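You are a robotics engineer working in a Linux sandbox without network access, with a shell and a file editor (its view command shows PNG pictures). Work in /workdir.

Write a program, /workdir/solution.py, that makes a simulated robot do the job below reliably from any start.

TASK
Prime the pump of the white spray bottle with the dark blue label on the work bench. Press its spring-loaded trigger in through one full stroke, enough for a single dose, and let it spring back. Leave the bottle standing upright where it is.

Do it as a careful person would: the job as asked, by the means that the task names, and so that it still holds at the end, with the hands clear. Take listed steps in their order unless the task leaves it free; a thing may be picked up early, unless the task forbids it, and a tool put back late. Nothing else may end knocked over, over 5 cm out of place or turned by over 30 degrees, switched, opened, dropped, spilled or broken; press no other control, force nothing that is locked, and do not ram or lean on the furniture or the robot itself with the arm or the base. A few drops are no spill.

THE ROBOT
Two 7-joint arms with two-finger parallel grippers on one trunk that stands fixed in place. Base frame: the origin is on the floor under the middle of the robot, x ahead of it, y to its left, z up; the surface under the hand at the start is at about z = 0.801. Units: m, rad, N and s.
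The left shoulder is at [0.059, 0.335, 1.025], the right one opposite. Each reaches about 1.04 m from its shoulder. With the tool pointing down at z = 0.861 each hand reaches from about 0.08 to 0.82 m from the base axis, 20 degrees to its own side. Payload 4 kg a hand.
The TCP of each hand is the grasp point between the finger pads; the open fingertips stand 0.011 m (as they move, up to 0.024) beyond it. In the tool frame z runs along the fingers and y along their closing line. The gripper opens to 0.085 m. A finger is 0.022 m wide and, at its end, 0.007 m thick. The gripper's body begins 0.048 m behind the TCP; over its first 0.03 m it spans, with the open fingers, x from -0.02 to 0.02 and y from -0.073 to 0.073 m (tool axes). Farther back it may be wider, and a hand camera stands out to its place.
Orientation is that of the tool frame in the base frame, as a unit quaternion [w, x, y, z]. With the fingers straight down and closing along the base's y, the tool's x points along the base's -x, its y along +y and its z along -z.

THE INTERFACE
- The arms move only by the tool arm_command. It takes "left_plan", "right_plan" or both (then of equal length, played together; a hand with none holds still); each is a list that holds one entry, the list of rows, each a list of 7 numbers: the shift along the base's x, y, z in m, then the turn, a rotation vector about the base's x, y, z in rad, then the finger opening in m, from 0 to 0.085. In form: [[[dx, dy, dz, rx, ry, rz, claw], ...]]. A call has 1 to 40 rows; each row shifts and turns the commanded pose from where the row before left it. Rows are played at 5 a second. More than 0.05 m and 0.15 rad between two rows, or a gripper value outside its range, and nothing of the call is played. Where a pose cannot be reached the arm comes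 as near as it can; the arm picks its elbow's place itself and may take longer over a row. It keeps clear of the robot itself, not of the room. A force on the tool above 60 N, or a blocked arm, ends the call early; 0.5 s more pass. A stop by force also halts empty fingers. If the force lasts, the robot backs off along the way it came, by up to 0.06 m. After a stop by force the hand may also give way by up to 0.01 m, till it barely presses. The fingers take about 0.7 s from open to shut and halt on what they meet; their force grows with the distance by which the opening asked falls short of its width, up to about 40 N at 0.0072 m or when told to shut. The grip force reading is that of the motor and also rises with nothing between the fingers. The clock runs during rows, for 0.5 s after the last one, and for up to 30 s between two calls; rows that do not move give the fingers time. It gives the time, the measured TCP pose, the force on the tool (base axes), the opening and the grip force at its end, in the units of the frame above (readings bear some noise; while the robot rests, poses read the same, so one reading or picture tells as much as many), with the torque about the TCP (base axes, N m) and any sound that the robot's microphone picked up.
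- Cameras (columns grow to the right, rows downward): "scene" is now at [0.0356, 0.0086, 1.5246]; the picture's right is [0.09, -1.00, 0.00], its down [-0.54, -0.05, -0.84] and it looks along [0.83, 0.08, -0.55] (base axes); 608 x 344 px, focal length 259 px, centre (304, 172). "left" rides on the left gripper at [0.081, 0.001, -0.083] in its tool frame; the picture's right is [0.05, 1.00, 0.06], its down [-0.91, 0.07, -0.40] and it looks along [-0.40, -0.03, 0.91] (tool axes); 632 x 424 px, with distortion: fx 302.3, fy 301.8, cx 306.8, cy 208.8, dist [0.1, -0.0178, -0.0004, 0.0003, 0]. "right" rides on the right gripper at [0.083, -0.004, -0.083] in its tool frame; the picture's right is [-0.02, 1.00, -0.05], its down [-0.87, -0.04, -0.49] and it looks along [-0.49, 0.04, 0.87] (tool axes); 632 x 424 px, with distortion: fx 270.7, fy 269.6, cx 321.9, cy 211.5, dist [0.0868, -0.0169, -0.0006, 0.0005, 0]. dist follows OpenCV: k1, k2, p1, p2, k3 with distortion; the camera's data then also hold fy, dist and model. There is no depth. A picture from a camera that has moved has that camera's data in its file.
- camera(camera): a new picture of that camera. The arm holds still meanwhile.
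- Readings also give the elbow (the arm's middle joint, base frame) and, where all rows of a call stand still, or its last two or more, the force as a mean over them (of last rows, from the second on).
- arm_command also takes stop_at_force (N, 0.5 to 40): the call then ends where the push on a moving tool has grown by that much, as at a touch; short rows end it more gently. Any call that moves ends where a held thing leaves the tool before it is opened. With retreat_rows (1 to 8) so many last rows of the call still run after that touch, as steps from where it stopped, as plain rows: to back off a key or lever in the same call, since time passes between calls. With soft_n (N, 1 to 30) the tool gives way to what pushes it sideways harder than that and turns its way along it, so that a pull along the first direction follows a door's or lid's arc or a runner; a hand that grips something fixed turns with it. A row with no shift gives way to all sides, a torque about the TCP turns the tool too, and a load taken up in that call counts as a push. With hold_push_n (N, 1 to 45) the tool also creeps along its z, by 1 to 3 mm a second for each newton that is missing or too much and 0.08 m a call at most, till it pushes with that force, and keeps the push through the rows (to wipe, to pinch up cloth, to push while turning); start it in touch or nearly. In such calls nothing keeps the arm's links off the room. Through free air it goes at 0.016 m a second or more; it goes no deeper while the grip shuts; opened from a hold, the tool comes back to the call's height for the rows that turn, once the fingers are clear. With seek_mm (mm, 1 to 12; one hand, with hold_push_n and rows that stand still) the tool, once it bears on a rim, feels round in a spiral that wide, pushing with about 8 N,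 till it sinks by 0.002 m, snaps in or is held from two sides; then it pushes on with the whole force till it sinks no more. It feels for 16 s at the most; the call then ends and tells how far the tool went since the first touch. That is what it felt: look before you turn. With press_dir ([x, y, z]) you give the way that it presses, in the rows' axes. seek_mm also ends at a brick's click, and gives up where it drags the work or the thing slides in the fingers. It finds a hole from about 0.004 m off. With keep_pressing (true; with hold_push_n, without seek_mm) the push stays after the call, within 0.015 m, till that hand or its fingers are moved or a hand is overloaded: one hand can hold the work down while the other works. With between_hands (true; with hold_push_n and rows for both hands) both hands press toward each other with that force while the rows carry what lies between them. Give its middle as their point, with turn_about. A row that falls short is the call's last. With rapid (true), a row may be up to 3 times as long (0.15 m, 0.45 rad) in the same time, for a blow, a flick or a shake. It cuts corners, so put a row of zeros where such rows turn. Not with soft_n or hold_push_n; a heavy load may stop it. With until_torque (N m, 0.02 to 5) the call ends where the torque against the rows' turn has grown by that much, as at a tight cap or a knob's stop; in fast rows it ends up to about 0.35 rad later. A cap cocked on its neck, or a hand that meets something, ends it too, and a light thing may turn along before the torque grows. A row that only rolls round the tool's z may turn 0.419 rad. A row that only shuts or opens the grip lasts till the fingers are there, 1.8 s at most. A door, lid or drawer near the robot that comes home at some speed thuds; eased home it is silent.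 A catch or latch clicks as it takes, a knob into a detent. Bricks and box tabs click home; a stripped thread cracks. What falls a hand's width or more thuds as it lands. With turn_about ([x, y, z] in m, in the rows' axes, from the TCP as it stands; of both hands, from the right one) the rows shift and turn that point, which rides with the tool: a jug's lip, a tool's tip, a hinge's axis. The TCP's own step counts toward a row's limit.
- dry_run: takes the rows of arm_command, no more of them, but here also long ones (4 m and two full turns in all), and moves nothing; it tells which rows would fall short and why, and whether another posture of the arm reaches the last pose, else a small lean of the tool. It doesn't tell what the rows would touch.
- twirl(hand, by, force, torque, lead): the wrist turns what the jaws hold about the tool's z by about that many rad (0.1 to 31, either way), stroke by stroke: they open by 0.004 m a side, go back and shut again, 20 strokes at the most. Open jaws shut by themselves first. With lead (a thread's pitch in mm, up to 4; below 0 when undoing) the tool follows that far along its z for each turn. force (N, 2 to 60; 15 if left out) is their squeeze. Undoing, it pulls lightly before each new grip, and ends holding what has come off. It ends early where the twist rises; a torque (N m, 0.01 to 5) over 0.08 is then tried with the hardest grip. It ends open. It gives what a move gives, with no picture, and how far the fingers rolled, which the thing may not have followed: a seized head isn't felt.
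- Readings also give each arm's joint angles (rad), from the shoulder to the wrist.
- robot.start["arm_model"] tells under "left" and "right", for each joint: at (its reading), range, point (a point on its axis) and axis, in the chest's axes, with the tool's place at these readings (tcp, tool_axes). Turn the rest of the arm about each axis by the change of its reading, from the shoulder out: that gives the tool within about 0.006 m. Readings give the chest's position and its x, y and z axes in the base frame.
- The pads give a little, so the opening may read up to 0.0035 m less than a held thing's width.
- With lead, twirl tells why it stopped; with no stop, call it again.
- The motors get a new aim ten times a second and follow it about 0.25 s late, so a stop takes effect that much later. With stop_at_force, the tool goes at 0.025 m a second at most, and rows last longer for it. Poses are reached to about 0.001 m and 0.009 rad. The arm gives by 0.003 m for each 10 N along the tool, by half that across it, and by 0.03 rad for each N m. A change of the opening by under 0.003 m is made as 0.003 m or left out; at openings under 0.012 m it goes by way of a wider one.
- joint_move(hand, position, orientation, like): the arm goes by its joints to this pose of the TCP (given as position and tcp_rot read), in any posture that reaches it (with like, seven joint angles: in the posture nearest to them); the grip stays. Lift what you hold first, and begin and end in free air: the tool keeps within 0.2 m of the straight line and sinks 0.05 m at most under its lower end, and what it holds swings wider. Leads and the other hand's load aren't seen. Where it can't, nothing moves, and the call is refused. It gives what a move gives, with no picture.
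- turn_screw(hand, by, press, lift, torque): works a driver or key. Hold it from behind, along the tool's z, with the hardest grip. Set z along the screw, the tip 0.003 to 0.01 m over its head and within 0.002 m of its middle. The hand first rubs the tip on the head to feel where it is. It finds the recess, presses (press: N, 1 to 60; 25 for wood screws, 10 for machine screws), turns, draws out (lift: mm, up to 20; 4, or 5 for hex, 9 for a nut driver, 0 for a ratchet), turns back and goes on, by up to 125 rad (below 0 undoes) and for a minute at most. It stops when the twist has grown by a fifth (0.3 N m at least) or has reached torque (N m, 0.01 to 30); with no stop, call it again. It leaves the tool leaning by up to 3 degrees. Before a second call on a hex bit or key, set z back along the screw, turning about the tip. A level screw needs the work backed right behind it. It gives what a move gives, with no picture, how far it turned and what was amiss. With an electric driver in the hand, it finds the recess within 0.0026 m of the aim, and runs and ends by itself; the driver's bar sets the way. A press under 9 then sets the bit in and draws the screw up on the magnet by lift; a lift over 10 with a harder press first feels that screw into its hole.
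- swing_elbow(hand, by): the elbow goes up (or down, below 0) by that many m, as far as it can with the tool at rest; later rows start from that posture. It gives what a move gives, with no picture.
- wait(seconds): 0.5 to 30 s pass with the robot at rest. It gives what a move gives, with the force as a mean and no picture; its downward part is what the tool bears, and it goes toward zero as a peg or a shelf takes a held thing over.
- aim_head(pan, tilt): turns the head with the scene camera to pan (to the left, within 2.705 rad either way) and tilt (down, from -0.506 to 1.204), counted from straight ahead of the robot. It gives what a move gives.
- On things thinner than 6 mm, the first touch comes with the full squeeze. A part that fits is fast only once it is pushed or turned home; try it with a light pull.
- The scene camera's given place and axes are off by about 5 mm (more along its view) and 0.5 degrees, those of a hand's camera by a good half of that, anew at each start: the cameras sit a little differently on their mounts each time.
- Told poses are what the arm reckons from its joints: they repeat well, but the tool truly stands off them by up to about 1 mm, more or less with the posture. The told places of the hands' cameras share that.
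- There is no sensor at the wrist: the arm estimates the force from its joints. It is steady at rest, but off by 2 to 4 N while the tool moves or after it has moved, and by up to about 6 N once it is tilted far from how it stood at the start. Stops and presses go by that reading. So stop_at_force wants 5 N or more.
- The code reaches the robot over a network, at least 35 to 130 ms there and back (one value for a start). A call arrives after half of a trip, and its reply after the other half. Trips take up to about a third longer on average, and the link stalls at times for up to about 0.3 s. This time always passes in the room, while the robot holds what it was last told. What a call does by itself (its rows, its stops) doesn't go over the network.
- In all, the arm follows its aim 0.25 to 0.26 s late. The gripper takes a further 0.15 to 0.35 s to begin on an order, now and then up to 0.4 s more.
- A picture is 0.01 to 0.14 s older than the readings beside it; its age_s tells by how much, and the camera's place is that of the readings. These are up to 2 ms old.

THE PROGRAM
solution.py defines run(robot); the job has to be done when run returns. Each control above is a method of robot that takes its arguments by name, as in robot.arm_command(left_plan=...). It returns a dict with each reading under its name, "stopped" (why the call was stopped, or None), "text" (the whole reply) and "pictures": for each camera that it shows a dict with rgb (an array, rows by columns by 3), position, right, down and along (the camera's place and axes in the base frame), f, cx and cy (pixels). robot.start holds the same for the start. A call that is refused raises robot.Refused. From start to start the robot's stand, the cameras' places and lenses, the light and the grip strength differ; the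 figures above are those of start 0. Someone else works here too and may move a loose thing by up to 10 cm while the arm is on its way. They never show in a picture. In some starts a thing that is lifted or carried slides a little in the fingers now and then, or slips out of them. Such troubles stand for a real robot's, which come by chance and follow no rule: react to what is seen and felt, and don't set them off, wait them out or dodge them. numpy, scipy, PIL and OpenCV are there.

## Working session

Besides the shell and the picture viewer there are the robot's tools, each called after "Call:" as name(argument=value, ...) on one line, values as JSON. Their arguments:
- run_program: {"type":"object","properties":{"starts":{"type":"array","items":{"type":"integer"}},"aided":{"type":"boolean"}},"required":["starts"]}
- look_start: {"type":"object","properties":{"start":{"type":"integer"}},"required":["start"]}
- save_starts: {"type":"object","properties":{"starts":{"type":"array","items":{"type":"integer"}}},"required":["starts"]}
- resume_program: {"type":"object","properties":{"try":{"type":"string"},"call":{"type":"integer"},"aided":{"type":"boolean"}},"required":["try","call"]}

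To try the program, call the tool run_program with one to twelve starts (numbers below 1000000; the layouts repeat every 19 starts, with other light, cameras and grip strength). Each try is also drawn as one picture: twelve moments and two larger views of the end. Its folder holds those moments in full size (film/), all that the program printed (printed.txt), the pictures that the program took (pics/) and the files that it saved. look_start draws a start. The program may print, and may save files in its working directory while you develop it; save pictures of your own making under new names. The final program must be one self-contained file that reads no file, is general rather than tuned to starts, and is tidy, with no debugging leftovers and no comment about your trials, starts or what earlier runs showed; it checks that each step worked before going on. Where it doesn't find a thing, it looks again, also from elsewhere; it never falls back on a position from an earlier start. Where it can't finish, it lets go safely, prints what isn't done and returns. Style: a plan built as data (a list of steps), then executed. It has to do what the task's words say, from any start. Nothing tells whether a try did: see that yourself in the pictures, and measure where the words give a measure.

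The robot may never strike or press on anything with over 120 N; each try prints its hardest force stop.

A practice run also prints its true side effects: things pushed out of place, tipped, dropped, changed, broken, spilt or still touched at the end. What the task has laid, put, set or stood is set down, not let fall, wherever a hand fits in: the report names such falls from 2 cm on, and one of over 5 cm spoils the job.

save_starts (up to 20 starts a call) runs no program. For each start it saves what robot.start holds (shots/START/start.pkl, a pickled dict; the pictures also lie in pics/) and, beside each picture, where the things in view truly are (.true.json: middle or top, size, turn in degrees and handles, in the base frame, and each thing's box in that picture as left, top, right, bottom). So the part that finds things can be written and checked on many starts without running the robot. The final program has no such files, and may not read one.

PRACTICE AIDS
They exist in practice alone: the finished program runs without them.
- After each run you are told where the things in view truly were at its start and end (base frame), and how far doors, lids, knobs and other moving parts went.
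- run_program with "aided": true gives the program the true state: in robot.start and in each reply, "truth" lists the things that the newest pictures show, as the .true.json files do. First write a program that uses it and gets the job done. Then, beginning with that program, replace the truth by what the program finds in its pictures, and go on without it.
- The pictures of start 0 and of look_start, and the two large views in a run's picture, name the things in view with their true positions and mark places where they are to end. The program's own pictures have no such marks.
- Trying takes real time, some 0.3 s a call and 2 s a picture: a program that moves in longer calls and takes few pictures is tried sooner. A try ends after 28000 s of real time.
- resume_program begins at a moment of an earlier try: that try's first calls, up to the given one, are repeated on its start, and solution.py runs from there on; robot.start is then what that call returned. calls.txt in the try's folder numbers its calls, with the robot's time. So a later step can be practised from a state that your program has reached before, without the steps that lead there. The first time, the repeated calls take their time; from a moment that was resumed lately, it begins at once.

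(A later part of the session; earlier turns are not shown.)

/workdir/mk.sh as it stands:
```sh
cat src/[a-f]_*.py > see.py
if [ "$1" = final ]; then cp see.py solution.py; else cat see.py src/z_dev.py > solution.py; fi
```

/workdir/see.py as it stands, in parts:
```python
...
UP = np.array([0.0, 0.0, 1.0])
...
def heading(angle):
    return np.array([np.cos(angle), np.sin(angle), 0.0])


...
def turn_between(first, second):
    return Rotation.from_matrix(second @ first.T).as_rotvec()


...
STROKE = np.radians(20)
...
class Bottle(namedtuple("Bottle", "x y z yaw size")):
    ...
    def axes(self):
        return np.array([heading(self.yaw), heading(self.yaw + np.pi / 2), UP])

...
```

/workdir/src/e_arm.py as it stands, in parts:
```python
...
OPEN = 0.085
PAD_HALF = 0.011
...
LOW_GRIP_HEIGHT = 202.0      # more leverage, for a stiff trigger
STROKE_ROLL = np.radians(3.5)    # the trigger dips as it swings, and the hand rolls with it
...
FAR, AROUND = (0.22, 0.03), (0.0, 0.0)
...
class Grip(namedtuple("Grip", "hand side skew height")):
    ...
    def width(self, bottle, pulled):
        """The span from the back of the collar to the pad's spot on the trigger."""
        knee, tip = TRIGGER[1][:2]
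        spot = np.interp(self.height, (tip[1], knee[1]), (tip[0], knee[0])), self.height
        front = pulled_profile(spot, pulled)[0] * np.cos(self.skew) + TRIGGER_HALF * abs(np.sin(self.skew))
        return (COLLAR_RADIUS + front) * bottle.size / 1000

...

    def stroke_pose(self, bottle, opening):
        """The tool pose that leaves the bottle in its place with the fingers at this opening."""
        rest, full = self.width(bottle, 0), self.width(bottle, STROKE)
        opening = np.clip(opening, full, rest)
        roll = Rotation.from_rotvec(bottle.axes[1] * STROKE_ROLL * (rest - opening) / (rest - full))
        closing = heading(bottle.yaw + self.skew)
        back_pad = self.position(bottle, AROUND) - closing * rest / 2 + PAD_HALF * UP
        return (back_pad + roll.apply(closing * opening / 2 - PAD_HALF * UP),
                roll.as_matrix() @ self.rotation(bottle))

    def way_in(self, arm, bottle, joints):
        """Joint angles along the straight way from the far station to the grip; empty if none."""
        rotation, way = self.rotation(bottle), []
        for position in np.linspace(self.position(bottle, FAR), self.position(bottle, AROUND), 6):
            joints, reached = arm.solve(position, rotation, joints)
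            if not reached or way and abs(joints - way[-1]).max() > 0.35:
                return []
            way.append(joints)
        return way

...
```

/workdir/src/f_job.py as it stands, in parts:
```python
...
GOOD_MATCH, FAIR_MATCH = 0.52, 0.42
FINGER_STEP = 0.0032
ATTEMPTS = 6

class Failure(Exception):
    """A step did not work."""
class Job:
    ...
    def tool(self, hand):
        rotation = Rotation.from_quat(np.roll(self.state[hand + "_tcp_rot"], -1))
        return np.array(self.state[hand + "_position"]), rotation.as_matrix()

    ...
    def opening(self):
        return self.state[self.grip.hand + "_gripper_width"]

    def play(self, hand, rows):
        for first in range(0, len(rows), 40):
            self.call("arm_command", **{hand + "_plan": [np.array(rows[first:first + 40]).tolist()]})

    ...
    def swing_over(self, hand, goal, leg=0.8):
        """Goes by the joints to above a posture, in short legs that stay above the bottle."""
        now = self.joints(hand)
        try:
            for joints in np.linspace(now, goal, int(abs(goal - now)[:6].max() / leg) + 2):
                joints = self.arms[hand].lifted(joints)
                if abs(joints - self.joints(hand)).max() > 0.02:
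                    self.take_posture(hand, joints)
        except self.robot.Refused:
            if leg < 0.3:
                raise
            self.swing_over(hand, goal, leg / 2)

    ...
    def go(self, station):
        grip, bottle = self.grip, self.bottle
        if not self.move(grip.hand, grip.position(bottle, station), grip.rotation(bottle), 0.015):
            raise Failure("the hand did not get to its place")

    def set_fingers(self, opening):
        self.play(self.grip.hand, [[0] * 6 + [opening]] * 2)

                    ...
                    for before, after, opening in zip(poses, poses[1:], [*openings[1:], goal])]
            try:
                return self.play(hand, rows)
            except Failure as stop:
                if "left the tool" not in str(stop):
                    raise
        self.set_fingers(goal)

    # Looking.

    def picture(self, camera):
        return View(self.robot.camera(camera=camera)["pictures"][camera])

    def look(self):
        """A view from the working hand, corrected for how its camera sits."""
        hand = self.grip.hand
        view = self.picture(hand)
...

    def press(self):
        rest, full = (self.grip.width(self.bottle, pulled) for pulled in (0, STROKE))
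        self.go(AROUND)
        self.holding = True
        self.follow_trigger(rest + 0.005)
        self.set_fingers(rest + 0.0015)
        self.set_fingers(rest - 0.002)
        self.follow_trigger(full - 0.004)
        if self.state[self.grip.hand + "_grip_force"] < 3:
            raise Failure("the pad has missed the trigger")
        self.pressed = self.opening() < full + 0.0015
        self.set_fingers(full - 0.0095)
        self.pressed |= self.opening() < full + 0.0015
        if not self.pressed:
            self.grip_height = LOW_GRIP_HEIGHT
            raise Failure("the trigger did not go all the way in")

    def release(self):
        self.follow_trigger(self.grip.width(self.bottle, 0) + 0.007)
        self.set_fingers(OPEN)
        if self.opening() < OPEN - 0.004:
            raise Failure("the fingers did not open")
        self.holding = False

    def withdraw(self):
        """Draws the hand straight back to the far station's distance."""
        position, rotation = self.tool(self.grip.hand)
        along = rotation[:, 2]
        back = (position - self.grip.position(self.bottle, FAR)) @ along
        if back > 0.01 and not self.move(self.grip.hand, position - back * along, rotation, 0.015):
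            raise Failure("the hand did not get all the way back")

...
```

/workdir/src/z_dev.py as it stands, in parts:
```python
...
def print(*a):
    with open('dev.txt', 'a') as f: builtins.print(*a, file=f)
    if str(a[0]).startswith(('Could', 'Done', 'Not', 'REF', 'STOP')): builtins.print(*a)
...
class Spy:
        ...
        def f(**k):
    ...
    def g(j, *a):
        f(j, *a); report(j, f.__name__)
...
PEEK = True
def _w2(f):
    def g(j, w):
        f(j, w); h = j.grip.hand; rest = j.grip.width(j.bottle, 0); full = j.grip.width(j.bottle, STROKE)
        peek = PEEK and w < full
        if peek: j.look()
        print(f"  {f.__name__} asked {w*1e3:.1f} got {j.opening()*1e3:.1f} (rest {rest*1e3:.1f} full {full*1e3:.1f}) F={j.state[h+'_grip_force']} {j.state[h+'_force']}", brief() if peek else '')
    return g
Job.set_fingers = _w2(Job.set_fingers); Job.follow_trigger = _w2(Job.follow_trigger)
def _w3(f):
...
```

```bash
cd /workdir && cut -c1-260 runs/010_start9/dev.txt | head -120
```

```text
  search_bench [0.7983 0.0696 0.803  0.8098 1.0835] 0.8
#find_bottle t=0.0 b=[0.7983 0.0696 0.803 ] 46.4 1.084 m=[]
  jm [-0.41  0.13 -1.13  1.35  0.36  1.54  2.39] [-0.4   0.12 -1.11  1.35  0.35  1.54  2.4 ] [ 0.43 -0.17  1.2 ] 5.0
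  jm [ 2.11 -0.31  1.33  1.38  0.42  1.78  2.39] [ 2.13 -0.32  1.34  1.38  0.43  1.78  2.38] [0.39 0.24 1.2 ] 9.9
  jm [ 2.01 -0.29  1.42  1.52  0.59  1.17  1.8 ] [ 2.02 -0.29  1.43  1.52  0.6   1.18  1.8 ] [0.55 0.25 1.2 ] 12.4
  jm [ 1.94 -0.38  1.55  1.75  0.78  0.46  1.21] [ 1.94 -0.38  1.55  1.75  0.78  0.47  1.21] [0.65 0.26 1.2 ] 15.2
  jm [ 1.99 -0.62  1.79  1.93  1.01 -0.28  0.62] [ 1.99 -0.63  1.79  1.93  1.   -0.28  0.62] [0.68 0.25 1.2 ] 18.1
REFUSED joint_move it found no way there; nothing moved [ 2.09 -0.87  2.02  2.04  1.2  -0.9   0.03]
  jm [ 2.02 -0.75  1.91  1.98  1.1  -0.59  0.33] [ 2.01 -0.79  1.86  1.98  1.08 -0.55  0.39] [0.68 0.25 1.2 ] 19.6
REFUSED joint_move it found no way there; nothing moved [ 2.09 -0.87  2.02  2.04  1.2  -0.9   0.03]
  jm [ 2.05 -0.84  1.94  2.    1.14 -0.72  0.21] [ 2.03 -0.89  1.88  2.01  1.12 -0.67  0.26] [0.67 0.25 1.2 ] 20.8
  jm [ 2.09 -0.87  2.02  2.04  1.2  -0.9   0.03] [ 2.06 -0.93  1.94  2.04  1.2  -0.82  0.07] [0.65 0.23 1.2 ] 22.0
  jm [ 2.15 -0.99  2.18  2.1   1.2  -0.77  0.03] [ 2.11 -1.04  2.1   2.1   1.2  -0.7   0.08] [0.65 0.23 1.05] 23.2
#come_beside t=24.1 b=[0.7983 0.0696 0.803 ] 46.4 1.084 m=[] left 1 0 q=[ 2.1 -1.   2.1  2.1  1.2 -0.7  0.1]
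  mount_error [-0.0006  0.0006 -0.0044] 0.76
  search_near [0.7994 0.0741 0.8039 0.8058 1.0564] 0.84
#take_aim t=24.1 b=[0.7994 0.0741 0.8039] 46.2 1.056 m=[0.84] err=[-11.1   6.6   2.1] -0.1 left 1 0 q=[ 2.1 -1.   2.1  2.1  1.2 -0.7  0.1]
#close_in t=27.4 b=[0.8079 0.0655 0.7912] 46.1 1.098 m=[0.84, 0.79] err=[-1.6 -0.9 -0.6] -0.1 left 1 0 q=[ 2.3 -1.1  2.2  2.   1.1 -0.7  0.2]
#close_in t=29.4 b=[0.8091 0.0647 0.7894] 46.3 1.105 m=[0.84, 0.81, 0.8] err=[-0.3 -1.5 -0.6] 0.1 left 1 0 q=[ 2.5 -1.2  2.2  1.8  1.  -0.7  0.2]
#close_in t=31.0 b=[0.8095 0.0647 0.7892] 46.5 1.106 m=[0.8, 0.81, 0.81] err=[-0.  -1.4 -0.7] 0.3 left 1 0 q=[ 2.6 -1.2  2.2  1.7  1.  -0.6  0.2]
#close_in t=32.7 b=[0.809  0.0655 0.791 ] 46.4 1.099 m=[0.81, 0.81, 0.79] err=[-0.6 -0.8 -0.4] 0.2 left 1 0 q=[ 2.7 -1.2  2.2  1.6  1.  -0.6  0.2]
  follow_trigger asked 71.1 got 71.2 (rest 66.1 full 53.6) F=0.1 [0.9, -1.6, 3.3] 
  set_fingers asked 67.6 got 68.4 (rest 66.1 full 53.6) F=0.1 [0.9, -1.6, 3.3] 
STOPPED stopped in row 2 (left hand): the held thing left the tool; the commanded pose is now the measured one
Could not press the trigger: stopped in row 2 (left hand): the held thing left the tool; the commanded pose is now the measured one.
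  follow_trigger asked 73.1 got 72.8 (rest 66.1 full 53.6) F=0.0 [2.1, -1.2, 2.2] 
  set_fingers asked 85.0 got 84.8 (rest 66.1 full 53.6) F=0.0 [2.5, -2.1, 2.6] 
  search_near [0.7989 0.0753 0.8039 0.8018 1.0509] 0.83
#find_bottle t=44.6 b=[0.7989 0.0753 0.8039] 45.9 1.051 m=[0.41, 0.24, 0.09] err=[-11.6   6.6   0.8] -0.3
  jm [ 2.1  -0.99  1.95  2.01  1.2  -0.85  0.16] [ 2.08 -1.03  1.89  2.01  1.19 -0.79  0.19] [0.66 0.23 1.2 ] 46.9
  jm [ 2.08 -0.89  2.02  2.02  1.24 -0.89  0.  ] [ 2.05 -0.94  1.94  2.02  1.24 -0.82  0.04] [0.65 0.24 1.2 ] 48.1
  jm [ 2.14 -1.01  2.19  2.09  1.25 -0.76  0.  ] [ 2.1  -1.06  2.11  2.08  1.25 -0.68  0.04] [0.65 0.24 1.04] 49.4
#come_beside t=50.4 b=[0.7989 0.0753 0.8039] 45.9 1.051 m=[0.41, 0.24, 0.09] err=[-11.6   6.6   0.8] -0.3 left 1 0 q=[ 2.1 -1.1  2.1  2.1  1.3 -0.7  0. ]
  search_near [0.7998 0.0746 0.8039 0.8083 1.0554] 0.82
#take_aim t=50.4 b=[0.7998 0.0746 0.8039] 46.3 1.055 m=[0.8] err=[-10.8   6.2   1.9] 0.1 left 1 0 q=[ 2.1 -1.1  2.1  2.1  1.3 -0.7  0. ]
#close_in t=53.1 b=[0.8083 0.0659 0.7914] 46.1 1.098 m=[0.79, 0.79] err=[-1.2 -1.6 -0.5] -0.1 left 1 0 q=[ 2.3 -1.1  2.2  2.   1.1 -0.7  0.1]
#close_in t=55.1 b=[0.8088 0.0658 0.7909] 46.2 1.099 m=[0.78, 0.8, 0.81] err=[-0.7 -1.6 -0.7] -0.0 left 1 0 q=[ 2.5 -1.2  2.2  1.8  1.  -0.7  0.2]
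#close_in t=56.8 b=[0.8103 0.0646 0.7881] 46.6 1.110 m=[0.8, 0.82, 0.82] err=[ 0.8 -2.4 -0.9] 0.4 left 1 0 q=[ 2.6 -1.2  2.2  1.7  1.  -0.6  0.2]
#close_in t=58.4 b=[0.8098 0.0653 0.7896] 46.4 1.104 m=[0.82, 0.81, 0.79] err=[ 0.3 -1.9 -0.8] 0.2 left 1 0 q=[ 2.7 -1.2  2.2  1.5  1.  -0.6  0.2]
  follow_trigger asked 71.3 got 72.1 (rest 66.3 full 53.8) F=0.1 [2.4, -1.2, 3.4] 
  set_fingers asked 67.8 got 68.0 (rest 66.3 full 53.8) F=0.0 [2.4, -1.2, 3.3] 
STOPPED stopped in row 2 (left hand): the held thing left the tool; the commanded pose is now the measured one
Could not press the trigger: stopped in row 2 (left hand): the held thing left the tool; the commanded pose is now the measured one.
  follow_trigger asked 73.3 got 74.0 (rest 66.3 full 53.8) F=0.0 [3.3, -2.4, 4.4] 
  set_fingers asked 85.0 got 84.8 (rest 66.3 full 53.8) F=0.0 [3.5, -2.4, 4.4] 
  search_near [0.7993 0.0755 0.804  0.7981 1.0514] 0.84
#find_bottle t=70.2 b=[0.7993 0.0755 0.804 ] 45.7 1.051 m=[0.46, 0.26, 0.09] err=[-12.1   6.8   1. ] -0.1
  jm [ 2.11 -0.99  1.95  2.01  1.19 -0.86  0.16] [ 2.16 -0.89  2.09  2.    1.18 -0.99  0.08] [0.66 0.23 1.2 ] 72.6
  jm [ 2.07 -0.89  2.01  2.01  1.26 -0.89 -0.01] [ 2.07 -0.91  2.    2.01  1.26 -0.87  0.  ] [0.65 0.24 1.2 ] 73.7
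  jm [ 2.14 -1.01  2.19  2.08  1.26 -0.76 -0.01] [ 2.1  -1.06  2.11  2.08  1.27 -0.68  0.02] [0.65 0.24 1.04] 75.2
#come_beside t=76.1 b=[0.7993 0.0755 0.804 ] 45.7 1.051 m=[0.46, 0.26, 0.09] err=[-12.1   6.8   1. ] -0.1 left 1 0 q=[ 2.1 -1.1  2.1  2.1  1.2 -0.7  0. ]
  search_near [0.7999 0.0749 0.8039 0.7997 1.0558] 0.84
#take_aim t=76.1 b=[0.7999 0.0749 0.8039] 45.8 1.056 m=[0.81] err=[-11.4   6.3   2. ] 0.0 left 1 0 q=[ 2.1 -1.1  2.1  2.1  1.2 -0.7  0. ]
#close_in t=78.9 b=[0.8079 0.0668 0.7922] 45.7 1.094 m=[0.8, 0.8] err=[-2.5 -1.  -0.6] -0.1 left 1 0 q=[ 2.3 -1.1  2.1  2.   1.1 -0.7  0.1]
#close_in t=80.8 b=[0.8095 0.0655 0.7898] 45.7 1.104 m=[0.78, 0.81, 0.8] err=[-0.7 -2.1 -0.6] -0.1 left 1 0 q=[ 2.5 -1.2  2.2  1.8  1.1 -0.6  0.2]
#close_in t=82.7 b=[0.8104 0.0649 0.7882] 46.1 1.109 m=[0.81, 0.81, 0.82] err=[ 0.2 -2.3 -0.8] 0.3 left 1 0 q=[ 2.6 -1.2  2.2  1.7  1.  -0.6  0.1]
#close_in t=84.3 b=[0.8101 0.0653 0.7891] 45.9 1.107 m=[0.82, 0.82, 0.79] err=[-0.  -2.1 -0.6] 0.1 left 1 0 q=[ 2.7 -1.2  2.2  1.5  1.  -0.6  0.1]
  follow_trigger asked 71.5 got 72.1 (rest 66.5 full 54.0) F=0.1 [1.9, -1.8, 3.9] 
  set_fingers asked 68.0 got 68.0 (rest 66.5 full 54.0) F=0.1 [1.9, -1.7, 4.0] 
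STOPPED stopped in row 2 (left hand): the held thing left the tool; the commanded pose is now the measured one
Could not press the trigger: stopped in row 2 (left hand): the held thing left the tool; the commanded pose is now the measured one.
  follow_trigger asked 73.5 got 74.0 (rest 66.5 full 54.0) F=0.0 [3.5, -2.0, 3.8] 
  set_fingers asked 85.0 got 85.3 (rest 66.5 full 54.0) F=0.0 [3.4, -1.9, 3.7] 
  search_near [0.8    0.0761 0.8039 0.7835 1.0509] 0.84
#find_bottle t=97.3 b=[0.8    0.0761 0.8039] 44.9 1.051 m=[0.42, 0.27, 0.09] err=[-12.    7.    0.9] -0.1
  jm [ 2.11 -1.01  1.94  1.99  1.23 -0.84  0.12] [ 2.09 -1.04  1.89  1.98  1.23 -0.78  0.15] [0.66 0.23 1.2 ] 99.6
  jm [ 2.07 -0.9   2.01  1.98  1.31 -0.87 -0.06] [ 2.05 -0.96  1.94  1.98  1.31 -0.8  -0.02] [0.65 0.24 1.2 ] 100.8
  jm [ 2.13 -1.02  2.18  2.05  1.32 -0.74 -0.06] [ 2.09 -1.08  2.1   2.05  1.31 -0.66 -0.01] [0.65 0.24 1.04] 102.1
#come_beside t=103.1 b=[0.8    0.0761 0.8039] 44.9 1.051 m=[0.42, 0.27, 0.09] err=[-12.    7.    0.9] -0.1 left 1 0 q=[ 2.1 -1.1  2.1  2.1  1.3 -0.7 -0. ]
  search_near [0.8005 0.0753 0.8039 0.7891 1.0557] 0.83
#take_aim t=103.1 b=[0.8005 0.0753 0.8039] 45.2 1.056 m=[0.8] err=[-11.6   6.4   2. ] 0.2 left 1 0 q=[ 2.1 -1.1  2.1  2.1  1.3 -0.7 -0. ]
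#close_in t=105.8 b=[0.8094 0.066  0.7907] 45.1 1.099 m=[0.79, 0.79] err=[-1.7 -1.9 -0.7] 0.1 left 1 0 q=[ 2.3 -1.1  2.1  1.9  1.2 -0.6  0.1]
#close_in t=107.8 b=[0.8101 0.0654 0.7896] 45.1 1.104 m=[0.78, 0.81, 0.8] err=[-0.7 -2.4 -0.7] 0.1 left 1 0 q=[ 2.5 -1.2  2.2  1.8  1.1 -0.6  0.1]
#close_in t=109.5 b=[0.811  0.065  0.7884] 45.5 1.109 m=[0.82, 0.81, 0.8] err=[ 0.  -2.5 -0.8] 0.5 left 1 0 q=[ 2.6 -1.2  2.2  1.6  1.1 -0.6  0.1]
#close_in t=111.1 b=[0.8104 0.0659 0.7905] 45.4 1.101 m=[0.8, 0.8, 0.79] err=[-0.7 -1.8 -0.6] 0.4 left 1 0 q=[ 2.7 -1.2  2.2  1.5  1.  -0.5  0.1]
  follow_trigger asked 71.2 got 71.2 (rest 66.2 full 53.7) F=0.1 [2.4, -2.2, 2.0] 
  set_fingers asked 67.7 got 68.4 (rest 66.2 full 53.7) F=0.0 [2.4, -2.3, 2.2] 
  set_fingers asked 64.2 got 63.3 (rest 66.2 full 53.7) F=7.7 [1.0, -1.8, 3.3] 
# heard click
  follow_trigger asked 49.7 got 52.8 (rest 66.2 full 53.7) F=17.7 [3.7, 0.3, 3.3] (20.0, [0.84, 0.092, 1.055], [0.815, 0.069, 0.935], -135.0, 1, [0.791, 1.078])
  set_fingers asked 44.2 got 52.8 (rest 66.2 full 53.7) F=27.9 [3.5, -0.5, 2.7] (20.0, [0.84, 0.091, 1.055], [0.815, 0.068, 0.935], -135.0, 1, [0.791, 1.079])
#press t=120.5 b=[0.8104 0.0659 0.7905] 45.4 1.101 m=[0.8, 0.8, 0.79] err=[-3.7  1.2 -0.6] 0.8 left 1 0 q=[ 2.7 -1.3  2.1  1.5  1.  -0.5  0.1]
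  follow_trigger asked 73.2 got 73.2 (rest 66.2 full 53.7) F=0.1 [2.7, -0.6, 2.3] 
  set_fingers asked 85.0 got 85.3 (rest 66.2 full 53.7) F=0.0 [2.7, -0.6, 2.4] 
#release t=123.9 b=[0.8104 0.0659 0.7905] 45.4 1.101 m=[0.8, 0.8, 0.79] err=[-1.7 -2.8 -0.6] -0.0 left 1 0 q=[ 2.7 -1.2  2.2  1.5  1.  -0.5  0.1]
#withdraw t=128.5 b=[0.8104 0.0659 0.7905] 45.4 1.101 m=[0.8, 0.8, 0.79] err=[-1.7 -2.8 -0.6] -0.0 left 1 0 q=[ 2.2 -1.1  2.2  2.   1.2 -0.7  0.1]
  search_near [0.8018 0.0768 0.804  0.7904 1.0516] 0.83
#inspect t=128.5 b=[0.8104 0.0659 0.7905] 45.4 1.101 m=[0.8, 0.8, 0.79] err=[-1.7 -2.8 -0.6] -0.0 left 1 0 q=[ 2.2 -1.1  2.2  2.   1.2 -0.7  0.1]
Done: the trigger went through one stroke and sprang back, and the bottle stands.
```

```bash
cd /workdir && for s in 1 2 3 5 6 7 12 15 18; do echo "== $s"; grep -E 'asked|heard|STOP' runs/010_start$s/dev.txt | cut -c1-110; done; for s in 0 11; do echo "== $s"; grep -E 'asked|heard|STOP' runs/007_start$s/dev.txt | cut -c1-110; done
```

```text
== 1
  follow_trigger asked 69.3 got 69.1 (rest 64.3 full 52.7) F=0.2 [1.2, 2.2, -2.8] 
  set_fingers asked 65.8 got 66.6 (rest 64.3 full 52.7) F=0.1 [1.3, 2.1, -2.8] 
  set_fingers asked 62.3 got 62.4 (rest 64.3 full 52.7) F=10.3 [0.1, 2.0, -2.4] 
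# heard click
  follow_trigger asked 48.7 got 50.6 (rest 64.3 full 52.7) F=17.1 [0.5, 2.3, -2.3] (20.0, [0.923, -0.039, 1.06
  set_fingers asked 43.2 got 50.6 (rest 64.3 full 52.7) F=27.9 [0.5, 2.4, -2.5] (20.0, [0.924, -0.039, 1.067],
  follow_trigger asked 71.3 got 72.0 (rest 64.3 full 52.7) F=0.1 [1.1, 0.8, -0.6] 
  set_fingers asked 85.0 got 84.8 (rest 64.3 full 52.7) F=0.1 [1.1, 0.8, -0.7] 
== 2
  follow_trigger asked 72.4 got 72.4 (rest 67.4 full 54.7) F=0.0 [-2.9, -1.2, -0.1] 
  set_fingers asked 68.9 got 69.2 (rest 67.4 full 54.7) F=0.1 [-3.0, -1.2, -0.2] 
  set_fingers asked 65.4 got 67.6 (rest 67.4 full 54.7) F=4.3 [-2.0, -1.8, 0.6] 
# heard click
  follow_trigger asked 50.7 got 55.2 (rest 67.4 full 54.7) F=19.0 [-0.5, 0.7, 0.0] (18.1, [0.891, -0.058, 1.06
  set_fingers asked 45.2 got 53.6 (rest 67.4 full 54.7) F=33.6 [-1.8, 0.3, -0.3] (20.0, [0.892, -0.058, 1.064]
  follow_trigger asked 74.4 got 74.8 (rest 67.4 full 54.7) F=0.1 [-4.1, -0.5, -0.5] 
  set_fingers asked 85.0 got 84.8 (rest 67.4 full 54.7) F=0.0 [-4.2, -0.4, -0.5] 
== 3
  follow_trigger asked 65.1 got 65.6 (rest 60.1 full 48.7) F=0.0 [-0.3, -2.9, 2.3] 
  set_fingers asked 61.6 got 61.6 (rest 60.1 full 48.7) F=0.0 [-0.3, -2.9, 2.3] 
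  set_fingers asked 58.1 got 57.2 (rest 60.1 full 48.7) F=11.0 [-1.5, -4.2, 1.7] 
# heard click
  follow_trigger asked 44.7 got 46.7 (rest 60.1 full 48.7) F=17.7 [-0.3, -1.1, 0.8] (20.0, [0.633, 0.546, 1.02
  set_fingers asked 39.2 got 46.7 (rest 60.1 full 48.7) F=38.3 [-0.6, -1.4, 0.9] (20.0, [0.634, 0.546, 1.029],
  follow_trigger asked 67.1 got 68.0 (rest 60.1 full 48.7) F=0.0 [0.0, -0.8, 2.2] 
  set_fingers asked 85.0 got 85.3 (rest 60.1 full 48.7) F=0.0 [-0.2, -1.6, 2.3] 
== 5
  follow_trigger asked 64.2 got 64.8 (rest 59.2 full 48.0) F=0.1 [2.1, -2.7, -4.5] 
  set_fingers asked 60.7 got 60.8 (rest 59.2 full 48.0) F=0.1 [2.1, -2.7, -4.4] 
  set_fingers asked 57.2 got 57.2 (rest 59.2 full 48.0) F=9.4 [1.8, -3.0, -4.2] 
# heard click
  follow_trigger asked 44.0 got 46.4 (rest 59.2 full 48.0) F=16.2 [0.4, -0.8, -4.0] (20.0, [0.922, -0.031, 1.0
  set_fingers asked 38.5 got 46.1 (rest 59.2 full 48.0) F=39.3 [0.1, -2.0, -4.9] (20.0, [0.923, -0.032, 1.041]
  follow_trigger asked 66.2 got 65.9 (rest 59.2 full 48.0) F=0.0 [1.3, -3.0, -4.7] 
  set_fingers asked 85.0 got 85.0 (rest 59.2 full 48.0) F=0.2 [1.4, -3.0, -4.7] 
== 6
  follow_trigger asked 68.4 got 68.9 (rest 63.4 full 51.4) F=0.0 [-2.6, -1.6, 0.0] 
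  set_fingers asked 64.9 got 64.9 (rest 63.4 full 51.4) F=0.2 [-2.6, -1.6, 0.0] 
  set_fingers asked 61.4 got 62.5 (rest 63.4 full 51.4) F=2.3 [-2.6, -2.0, 0.0] 
# heard click
  follow_trigger asked 47.4 got 49.5 (rest 63.4 full 51.4) F=17.5 [-4.4, -1.8, 2.5] (20.0, [0.861, 0.071, 1.04
  set_fingers asked 41.9 got 49.3 (rest 63.4 full 51.4) F=29.1 [-4.4, -1.8, 2.9] (20.0, [0.861, 0.071, 1.047],
  follow_trigger asked 70.4 got 70.4 (rest 63.4 full 51.4) F=0.1 [-2.7, -2.2, 0.4] 
  set_fingers asked 85.0 got 85.1 (rest 63.4 full 51.4) F=0.0 [-2.7, -2.4, 0.2] 
== 7
  follow_trigger asked 67.4 got 67.6 (rest 62.4 full 50.8) F=0.1 [-1.4, 1.4, 0.0] 
  set_fingers asked 63.9 got 63.6 (rest 62.4 full 50.8) F=0.0 [-1.4, 1.6, -0.1] 
  set_fingers asked 60.4 got 60.0 (rest 62.4 full 50.8) F=8.8 [-2.7, 1.4, 0.4] 
# heard click
  follow_trigger asked 46.8 got 50.4 (rest 62.4 full 50.8) F=20.5 [-0.8, 1.0, 0.9] (20.0, [0.835, -0.111, 1.04
  set_fingers asked 41.3 got 50.8 (rest 62.4 full 50.8) F=37.7 [-0.4, 1.3, 0.0] (20.0, [0.835, -0.111, 1.048],
  follow_trigger asked 69.4 got 70.0 (rest 62.4 full 50.8) F=1.3 [1.0, 1.0, 3.3] 
  set_fingers asked 85.0 got 85.2 (rest 62.4 full 50.8) F=0.0 [0.0, 1.0, 2.4] 
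== 12
  follow_trigger asked 71.9 got 71.8 (rest 66.9 full 54.3) F=0.1 [-1.2, 1.7, 3.7] 
  set_fingers asked 68.4 got 68.8 (rest 66.9 full 54.3) F=0.1 [-1.2, 1.6, 3.7] 
  set_fingers asked 64.9 got 65.4 (rest 66.9 full 54.3) F=10.9 [-3.6, 2.1, 4.3] 
# heard click
  follow_trigger asked 50.3 got 54.0 (rest 66.9 full 54.3) F=17.7 [-0.5, 3.4, 2.7] (20.0, [0.876, 0.078, 1.062
  set_fingers asked 44.8 got 54.0 (rest 66.9 full 54.3) F=31.8 [-1.8, 2.9, -0.9] (20.0, [0.877, 0.078, 1.062],
  follow_trigger asked 73.9 got 74.5 (rest 66.9 full 54.3) F=0.7 [-1.0, 0.7, 2.1] 
  set_fingers asked 85.0 got 85.1 (rest 66.9 full 54.3) F=0.2 [-1.7, 1.7, 3.4] 
== 15
  follow_trigger asked 68.0 got 67.9 (rest 63.0 full 51.4) F=0.1 [1.6, -0.4, 2.5] 
  set_fingers asked 64.5 got 64.7 (rest 63.0 full 51.4) F=0.1 [1.6, -0.4, 2.4] 
  set_fingers asked 61.0 got 61.2 (rest 63.0 full 51.4) F=10.2 [-0.2, -1.1, 2.4] 
# heard click
  follow_trigger asked 47.4 got 51.6 (rest 63.0 full 51.4) F=19.2 [2.3, -0.9, 3.5] (20.0, [0.898, -0.096, 1.05
  set_fingers asked 41.9 got 51.6 (rest 63.0 full 51.4) F=37.8 [1.8, -0.7, 1.0] (20.0, [0.898, -0.096, 1.052],
  follow_trigger asked 70.0 got 70.5 (rest 63.0 full 51.4) F=0.4 [1.0, -0.7, 4.7] 
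  set_fingers asked 85.0 got 85.3 (rest 63.0 full 51.4) F=0.1 [-0.3, 0.1, 4.2] 
== 18
  follow_trigger asked 63.5 got 63.5 (rest 58.5 full 47.5) F=0.1 [2.9, 1.9, -0.7] 
  set_fingers asked 60.0 got 60.8 (rest 58.5 full 47.5) F=0.1 [2.9, 2.0, -0.7] 
# heard click, click
  set_fingers asked 56.5 got 52.1 (rest 58.5 full 47.5) F=15.5 [2.1, 3.1, -0.7] 
# heard click
  follow_trigger asked 43.5 got 48.3 (rest 58.5 full 47.5) F=17.4 [1.6, 1.3, 0.5] (19.7, [0.88, -0.058, 1.03],
  set_fingers asked 38.0 got 47.5 (rest 58.5 full 47.5) F=32.5 [2.1, 1.2, 0.5] (20.0, [0.88, -0.058, 1.03], [0
  follow_trigger asked 65.5 got 65.7 (rest 58.5 full 47.5) F=0.0 [1.8, 2.5, 1.2] 
  set_fingers asked 85.0 got 85.1 (rest 58.5 full 47.5) F=0.0 [1.8, 2.5, 1.3] 
== 0
  follow_trigger asked 63.0 got 63.6 (rest 58.0 full 47.1) F=0.1 [3.5, -3.4, -0.2] 
  set_fingers asked 59.5 got 59.5 (rest 58.0 full 47.1) F=0.1 [3.4, -3.3, -0.2] 
  set_fingers asked 56.0 got 55.6 (rest 58.0 full 47.1) F=8.1 [2.2, -2.9, -0.6] 
# heard click
  follow_trigger asked 43.1 got 46.8 (rest 58.0 full 47.1) F=21.4 [3.0, -1.6, 1.3] (20.0, [0.886, -0.082, 1.03
  set_fingers asked 37.6 got 46.8 (rest 58.0 full 47.1) F=39.0 [2.7, -1.9, 1.4] (20.0, [0.886, -0.082, 1.034],
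  follow_trigger asked 65.0 got 65.3 (rest 58.0 full 47.1) F=0.0 [1.4, -1.8, 1.2] 
  set_fingers asked 85.0 got 85.2 (rest 58.0 full 47.1) F=0.0 [1.4, -1.8, 1.2] 
== 11
  follow_trigger asked 64.4 got 64.7 (rest 59.4 full 48.2) F=0.0 [4.8, -1.5, -0.4] 
  set_fingers asked 60.9 got 60.7 (rest 59.4 full 48.2) F=0.2 [4.8, -1.5, -0.4] 
  set_fingers asked 57.4 got 59.7 (rest 59.4 full 48.2) F=3.4 [4.2, -1.0, -0.9] 
# heard click
  follow_trigger asked 44.2 got 46.9 (rest 59.4 full 48.2) F=20.6 [3.5, -3.8, -0.3] (20.0, [0.873, 0.08, 1.045
  set_fingers asked 38.7 got 46.9 (rest 59.4 full 48.2) F=20.8 [3.3, -4.0, -0.4] (20.0, [0.873, 0.08, 1.045], 
  follow_trigger asked 66.4 got 66.7 (rest 59.4 full 48.2) F=0.1 [4.6, -2.7, -0.4] 
  set_fingers asked 85.0 got 84.8 (rest 59.4 full 48.2) F=0.1 [4.6, -2.7, -0.3] 
```

```bash
cd /workdir && ls runs/010_start2 && tail -25 runs/010_start2/calls.txt | cut -c1-400
```

```text
calls.txt
dev.txt
film
film.png
log.pkl
pics
printed.txt
solution.py
8 21.4 s joint_move
9 22.9 s joint_move
10 24.1 s joint_move
11 25.1 s arm_command
12 25.1 s camera
13 28.1 s arm_command
14 28.2 s camera
15 30.2 s arm_command
16 30.2 s camera
17 31.9 s arm_command
18 32.0 s camera
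19 33.6 s arm_command
20 33.7 s camera
21 34.9 s arm_command
22 36.5 s arm_command
23 37.5 s arm_command
24 39.1 s arm_command
25 40.9 s arm_command
26 41.0 s camera
27 42.2 s arm_command
28 42.3 s camera
29 44.3 s arm_command
30 45.6 s arm_command
31 49.4 s arm_command
32 49.5 s camera
```

```bash
cd /workdir && tail -16 runs/010_start18/calls.txt; cat runs/010_start18/printed.txt; grep -E 'heard' runs/*/dev.txt | grep -v ': *# heard click$' | head -20; grep -n -E 'asked|heard|STOP' runs/010_start9/dev.txt | head -4; sed -n 14,30p runs/010_start9/calls.txt
```

```text
17 33.2 s arm_command
18 33.3 s camera
19 34.9 s arm_command
20 35.0 s camera
21 36.2 s arm_command
22 38.6 s arm_command
23 40.0 s arm_command
24 42.5 s arm_command
25 44.3 s arm_command
26 44.4 s camera
27 45.4 s arm_command
28 45.4 s camera
29 48.0 s arm_command
30 49.5 s arm_command
31 53.3 s arm_command
32 53.4 s camera
REFUSED joint_move it found no way there; nothing moved [ 0.43  0.7  -0.54  1.92 -0.71 -1.72  0.5 ]
Done: the trigger went through one stroke and sprang back, and the bottle stands.
runs/010_start18/dev.txt:# heard click, click
22:  follow_trigger asked 71.1 got 71.2 (rest 66.1 full 53.6) F=0.1 [0.9, -1.6, 3.3] 
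23:  set_fingers asked 67.6 got 68.4 (rest 66.1 full 53.6) F=0.1 [0.9, -1.6, 3.3] 
24:STOPPED stopped in row 2 (left hand): the held thing left the tool; the commanded pose is now the measured one
26:  follow_trigger asked 73.1 got 72.8 (rest 66.1 full 53.6) F=0.0 [2.1, -1.2, 2.2] 
14 27.4 s arm_command
15 27.4 s camera
16 29.4 s arm_command
17 29.4 s camera
18 31.0 s arm_command
19 31.1 s camera
20 32.7 s arm_command
21 32.8 s camera
22 34.0 s arm_command
23 35.7 s arm_command
24 36.7 s arm_command
25 38.4 s arm_command
26 39.8 s arm_command
27 40.9 s arm_command
28 44.6 s arm_command
29 44.7 s camera
30 46.9 s joint_move
```

View /workdir/runs/010_start18/film.png

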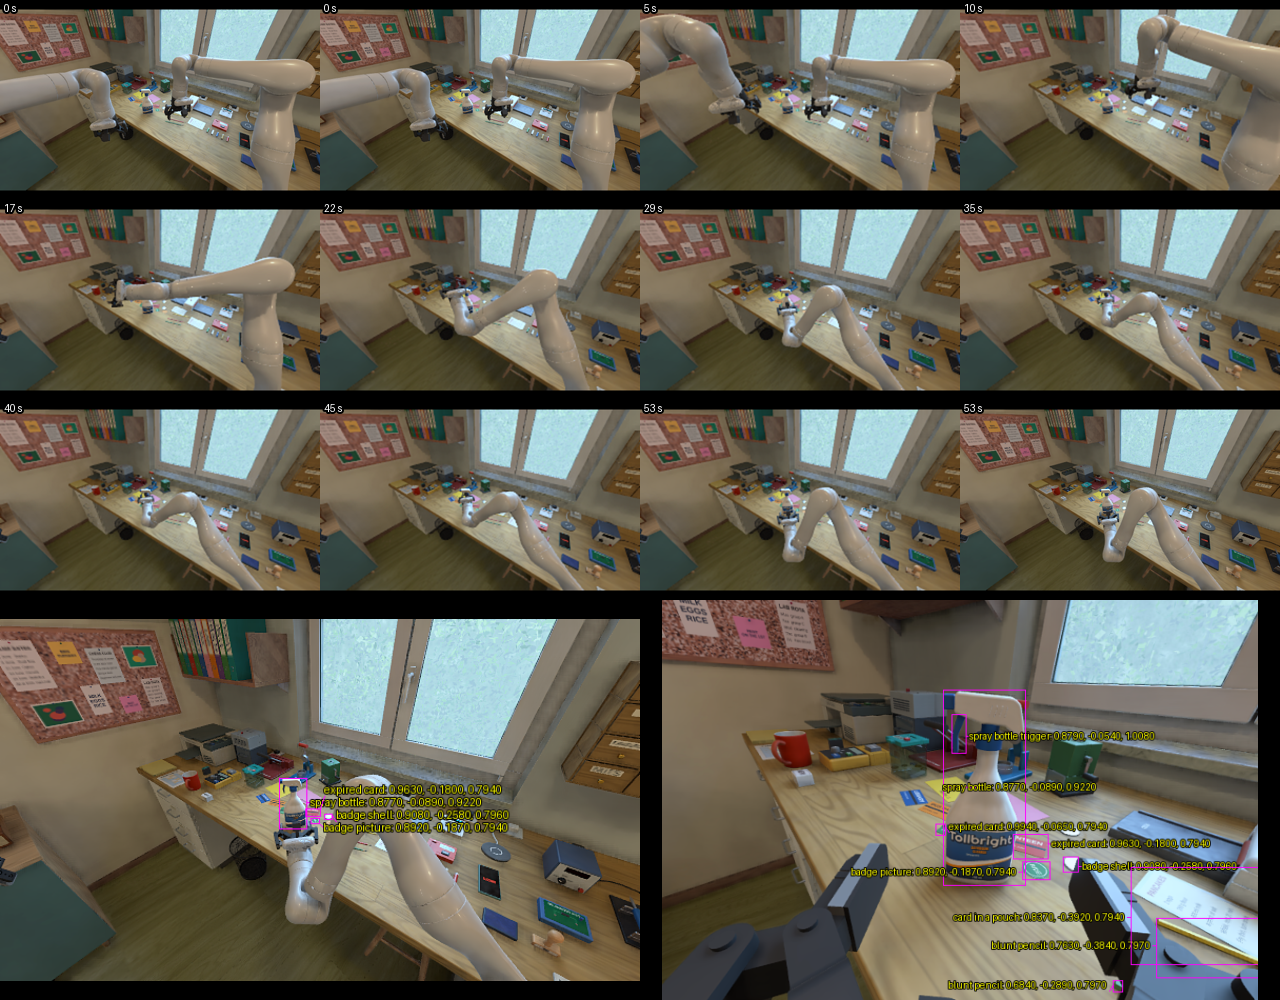

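```bash
cd /workdir && cat > solution.py <<'EOF'
def run(robot):
    def show(tag, r):
        t = {x['name']: x for x in r.get('truth', [])}
        print(tag, r['time'], r['left_gripper_width'], r['left_grip_force'], r.get('heard'), t.get('spray bottle trigger', {}).get('now'), t.get('spray bottle', {}).get('tilt'), r['stopped'])
    show('s', robot.start)
    r = robot.arm_command(left_plan=[[[0, 0, 0.0001, 0, 0, 0, 0.0565]]])
    show('a', r)
    print(r['text'][-500:])
    for i in range(36):
        show('c', robot.camera(camera='left'))
EOF
```

```text
(no output)
```

Call:
resume_program(try="010_start18", call=23, aided=true)

```text
start 18: the program crashed; ended at 43 s after 2 calls; force stops 0; side effects: spray cleaner trigger is still touched; picture: runs/011_start18/film.png
truly, at the start (base frame, m): blunt pencil middle [0.684, -0.289, 0.797], turned -122.0 degrees; blunt pencil middle [0.711, -0.321, 0.797], turned -122.0 degrees; card in a pouch middle [0.647, -0.48, 0.794], turned -48.0 degrees; rechargeable cell middle [0.55, -0.528, 0.801], turned -48.0 degrees; blunt pencil middle [0.763, -0.384, 0.797], turned -121.0 degrees; rechargeable cell middle [0.524, -0.552, 0.801], turned -48.0 degrees; rechargeable cell middle [0.497, -0.575, 0.801], turned -48.0 degrees; spray bottle middle [0.875, -0.089, 0.922], turned -92.0 degrees; badge picture middle [0.851, -0.251, 0.794], turned -126.0 degrees
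truly, at the end (base frame, m): spray bottle trigger middle [0.876, -0.054, 1.008], turned to -0.0 degrees (shut 0.0, open 20.0); spray bottle middle [0.875, -0.089, 0.922], turned -92.0 degrees; badge picture middle [0.892, -0.187, 0.794], turned -163.0 degrees; expired card middle [0.994, -0.065, 0.794], turned -117.0 degrees; expired card middle [0.963, -0.18, 0.794], turned -113.0 degrees; badge shell middle [0.908, -0.258, 0.796], turned -178.0 degrees; expired card middle [1.078, -0.015, 0.794], turned -123.0 degrees; badge shell middle [1.015, -0.286, 0.796], turned -176.0 degrees; card divider middle [1.11, -0.183, 0.794], turned -149.0 degrees; blunt pencil middle [0.684, -0.289, 0.797], turned -122.0 degrees; blunt pencil middle [0.711, -0.321, 0.797], turned -122.0 degrees; expired card middle [1.144, 0.057, 0.794], turned -157.0 degrees; card in a pouch middle [0.837, -0.392, 0.794], turned -48.0 degrees; blunt pencil middle [0.763, -0.384, 0.797], turned -121.0 degrees; card divider middle [1.213, -0.04, 0.794], turned -149.0 degrees
truly, parts that move: spray bottle trigger turns from 0 (shut) to 20 (open) degrees: -0 at the start, -0 to -0 on the way, -0 at the end
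s 41.3 0.0851 0.0 None None 0 None
a 42.4 0.0562 0.2 None None 0 None
0.8726, -0.0769, 0.988]
right_tcp_rot: [0.013, 0.708, -0.014, 0.706]
right_force: [2.4, 1.7, 1.4]
right_wrist_torque: [-0.01, 0.39, -0.47]
right_gripper_width: 0.06
right_grip_force: 0.1
right_joint angles: [0.298, 1.098, -0.346, 1.375, -0.539, -1.101, 0.607]
right_elbow: [0.4188, -0.2251, 1.218]
left joints allow a turn about the tool's z of: [0.524, -6.283]
chest position: [-0.0001, -0.0002, 1.0248]
chest axes: [[1.0, 0.0, 0.0], [0.0, 1.0, 0.0], [0.0, 0.0, 1.0]]
head pan, tilt: [-0.222, 0.609]
Traceback (most recent call last):
  File "solution.py", line 10, in run
    show('c', robot.camera(camera='left'))
    ~~~~^^^^^^^^^^^^^^^^^^^^^^^^^^^^^^^^^^
  File "solution.py", line 4, in show
    print(tag, r['time'], r['left_gripper_width'], r['left_grip_force'], r.get('heard'), t.get('spray bottle trigger', {}).get('now'), t.get('spray bottle', {}).get('tilt'), r['stopped'])
               ~^^^^^^^^
KeyError: 'time'
```

```bash
cd /workdir && cat > solution.py <<'EOF'
H = 'right'
def run(robot):
    def show(tag, r):
        t = {x['name']: x for x in r.get('truth', [])}
        print(tag, r.get('time'), r.get(H + '_gripper_width'), r.get(H + '_grip_force'), r.get('heard'), t.get('spray bottle trigger', {}).get('now'), t.get('spray bottle', {}).get('tilt'), r['stopped'])
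    def now():
        r = robot.camera(camera=H)
        return {x['name']: x for x in r.get('truth', [])}.get('spray bottle trigger', {}).get('now'), r.get('heard')
    show('s', robot.start)
    show('a', robot.arm_command(**{H + '_plan': [[[0, 0, 0.0001, 0, 0, 0, 0.0565]]]}))
    print([a if not h else (a, h) for a, h in (now() for i in range(36))])
    for i in range(6):
        show('w', robot.wait(seconds=0.5))
EOF
```

```text
(no output)
```

Call:
resume_program(try="010_start18", call=23, aided=true)

```text
start 18: the program ran to its end; ended at 52 s after 43 calls; force stops 0; side effects: spray cleaner trigger is still touched; picture: runs/012_start18/film.png
truly, at the start (base frame, m): blunt pencil middle [0.684, -0.289, 0.797], turned -122.0 degrees; blunt pencil middle [0.711, -0.321, 0.797], turned -122.0 degrees; card in a pouch middle [0.647, -0.48, 0.794], turned -48.0 degrees; rechargeable cell middle [0.55, -0.528, 0.801], turned -48.0 degrees; blunt pencil middle [0.763, -0.384, 0.797], turned -121.0 degrees; rechargeable cell middle [0.524, -0.552, 0.801], turned -48.0 degrees; rechargeable cell middle [0.497, -0.575, 0.801], turned -48.0 degrees; spray bottle middle [0.875, -0.089, 0.922], turned -92.0 degrees; badge picture middle [0.851, -0.251, 0.794], turned -126.0 degrees
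truly, at the end (base frame, m): spray bottle trigger middle [0.879, -0.053, 1.008], turned to -0.0 degrees (shut 0.0, open 20.0); spray bottle middle [0.877, -0.087, 0.922], turned -93.0 degrees; badge picture middle [0.892, -0.187, 0.794], turned -163.0 degrees; expired card middle [0.994, -0.065, 0.794], turned -117.0 degrees; expired card middle [0.963, -0.18, 0.794], turned -113.0 degrees; badge shell middle [0.908, -0.258, 0.796], turned -178.0 degrees; expired card middle [1.078, -0.015, 0.794], turned -123.0 degrees; badge shell middle [1.015, -0.286, 0.796], turned -176.0 degrees; card divider middle [1.11, -0.183, 0.794], turned -149.0 degrees; blunt pencil middle [0.684, -0.289, 0.797], turned -122.0 degrees; blunt pencil middle [0.711, -0.321, 0.797], turned -122.0 degrees; expired card middle [1.144, 0.057, 0.794], turned -157.0 degrees; card in a pouch middle [0.837, -0.392, 0.794], turned -48.0 degrees; blunt pencil middle [0.763, -0.384, 0.797], turned -121.0 degrees; card divider middle [1.213, -0.04, 0.794], turned -149.0 degrees
truly, parts that move: spray bottle trigger turns from 0 (shut) to 20 (open) degrees: -0 at the start, -0 to 13.6 on the way, -0 at the end; sharpener crank turns from 0 (shut) to 360 (open) degrees: 0 at the start, 0 to 0 on the way, 0 at the end
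s 41.3 0.06 0.6 None -0.0 0 None
a 42.7 0.0593 8.6 click 0.0 0 None
[0.0, 0.1, 0.0, 2.3, 4.1, 3.7, 3.6, 3.6, 6.1, 13.6, 12.8, 12.9, 13.0, 2.1, -0.0, -0.0, -0.0, -0.0, -0.0, 2.9, 4.3, 4.2, 4.0, 4.1, 4.1, 3.9, 3.9, 3.9, 1.7, -0.0, -0.0, -0.0, -0.0, -0.0, -0.0, 0.0]
w 46.5 0.0612 0.0 None -0.0 1 None
w 47.6 0.0566 11.9 None 4.1 1 None
w 48.6 0.0593 8.5 None 0.4 1 None
w 49.7 0.0574 12.5 None 4.4 1 None
w 50.7 0.0566 11.5 None 4.3 1 None
w 51.8 0.0597 8.1 None -0.0 1 None
```

```bash
cd /workdir && python3 - <<'EOF'
import re
p='src/f_job.py'; s=open(p).read()
a=s.index('    def set_fingers('); b=s.index('    # Looking.')
s=s[:a]+'''    def work_fingers(self, opening, pulled):
        """Sends the fingers to an opening while the hand keeps the pad at the collar in place.

        The opening is asked for at once: jaws told to stop within the stroke would work the
        springy trigger to and fro. The hand waits for a row, since the fingers answer late.
        """
        hand = self.grip.hand
        position, rotation = self.grip.stroke_pose(self.bottle, pulled)
        for _ in range(4):
            here, turned = self.tool(hand)
            step = np.r_[position - here, turn_between(turned, rotation)]
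            try:
                return self.play(hand, [[*share * step, opening] for share in (0.1, 0.45, 0.45, 0, 0, 0)])
            except Failure as stop:
                if "left the tool" not in str(stop):
                    raise
        raise Failure("the pads keep losing their hold")

'''+s[b:]
a=s.index('    def press('); b=s.index('    def withdraw(')
s=s[:a]+'''    def press(self):
        rest, full = (self.grip.width(self.bottle, pulled) for pulled in (0, STROKE))
        self.go(AROUND)
        self.holding = True
        self.work_fingers(rest + 0.005, 0)
        try:
            self.work_fingers(full - 0.01, STROKE)
        finally:
            squeezing = self.state[self.grip.hand + "_grip_force"] > 5 and self.opening() > full - 0.007
            self.pressed = squeezing and self.opening() < full + 0.0015
        if not squeezing:
            raise Failure("the pad has missed the trigger")
        if not self.pressed:
            self.grip_height = LOW_GRIP_HEIGHT
            raise Failure("the trigger did not go all the way in")

    def release(self):
        self.work_fingers(OPEN, 0)
        if self.opening() < OPEN - 0.004:
            raise Failure("the fingers did not open")
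        self.holding = False

'''+s[b:]
s=s.replace('FINGER_STEP = 0.0032\n','').replace('if leg < 0.3:','if leg < 0.15:')
open(p,'w').write(s)

p='src/e_arm.py'; s=open(p).read()
a=s.index('    def stroke_pose('); b=s.index('    def way_in(')
s=s[:a]+'''    def stroke_pose(self, bottle, pulled):
        """The tool pose that leaves the bottle in its place with the trigger pulled this far."""
        roll = Rotation.from_rotvec(bottle.axes[1] * STROKE_ROLL * pulled / STROKE)
        closing = heading(bottle.yaw + self.skew)
        back_pad = self.position(bottle, AROUND) - closing * self.width(bottle, 0) / 2 + PAD_HALF * UP
        return (back_pad + roll.apply(closing * self.width(bottle, pulled) / 2 - PAD_HALF * UP),
                roll.as_matrix() @ self.rotation(bottle))

'''+s[b:]
open(p,'w').write(s)

p='src/z_dev.py'; s=open(p).read()
s=s.replace('''    def g(j, w):
        f(j, w);''','''    def g(j, w, pulled):
        f(j, w, pulled);''').replace("peek = PEEK and w < full","peek = PEEK and (w < full or w == OPEN)")
s=s.replace("Job.set_fingers = _w2(Job.set_fingers); Job.follow_trigger = _w2(Job.follow_trigger)","Job.work_fingers = _w2(Job.work_fingers)")
s=s.replace('''print(f"  {f.__name__} asked''','''print(f"  {f.__name__} t={j.state['time']} asked''')
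open(p,'w').write(s)
EOF
cat > summ.sh <<'EOF'
for d in $(ls -d runs/$1_start* | sort -t t -k3 -n); do echo "== $d $(grep -m1 search_bench $d/dev.txt | awk '{print $NF}') near $(grep search_near $d/dev.txt | awk '{printf "%s ",$NF}')"; grep '#close_in' $d/dev.txt | tail -1 | cut -d']' -f2-; grep -E 'Could|STOP|REF|heard|asked' $d/dev.txt | sed -E 's/ +[a-z_]+ t=/  /' | cut -c1-190; done
EOF
sh mk.sh; python3 -c "import solution"
```

```text
(no output)
```

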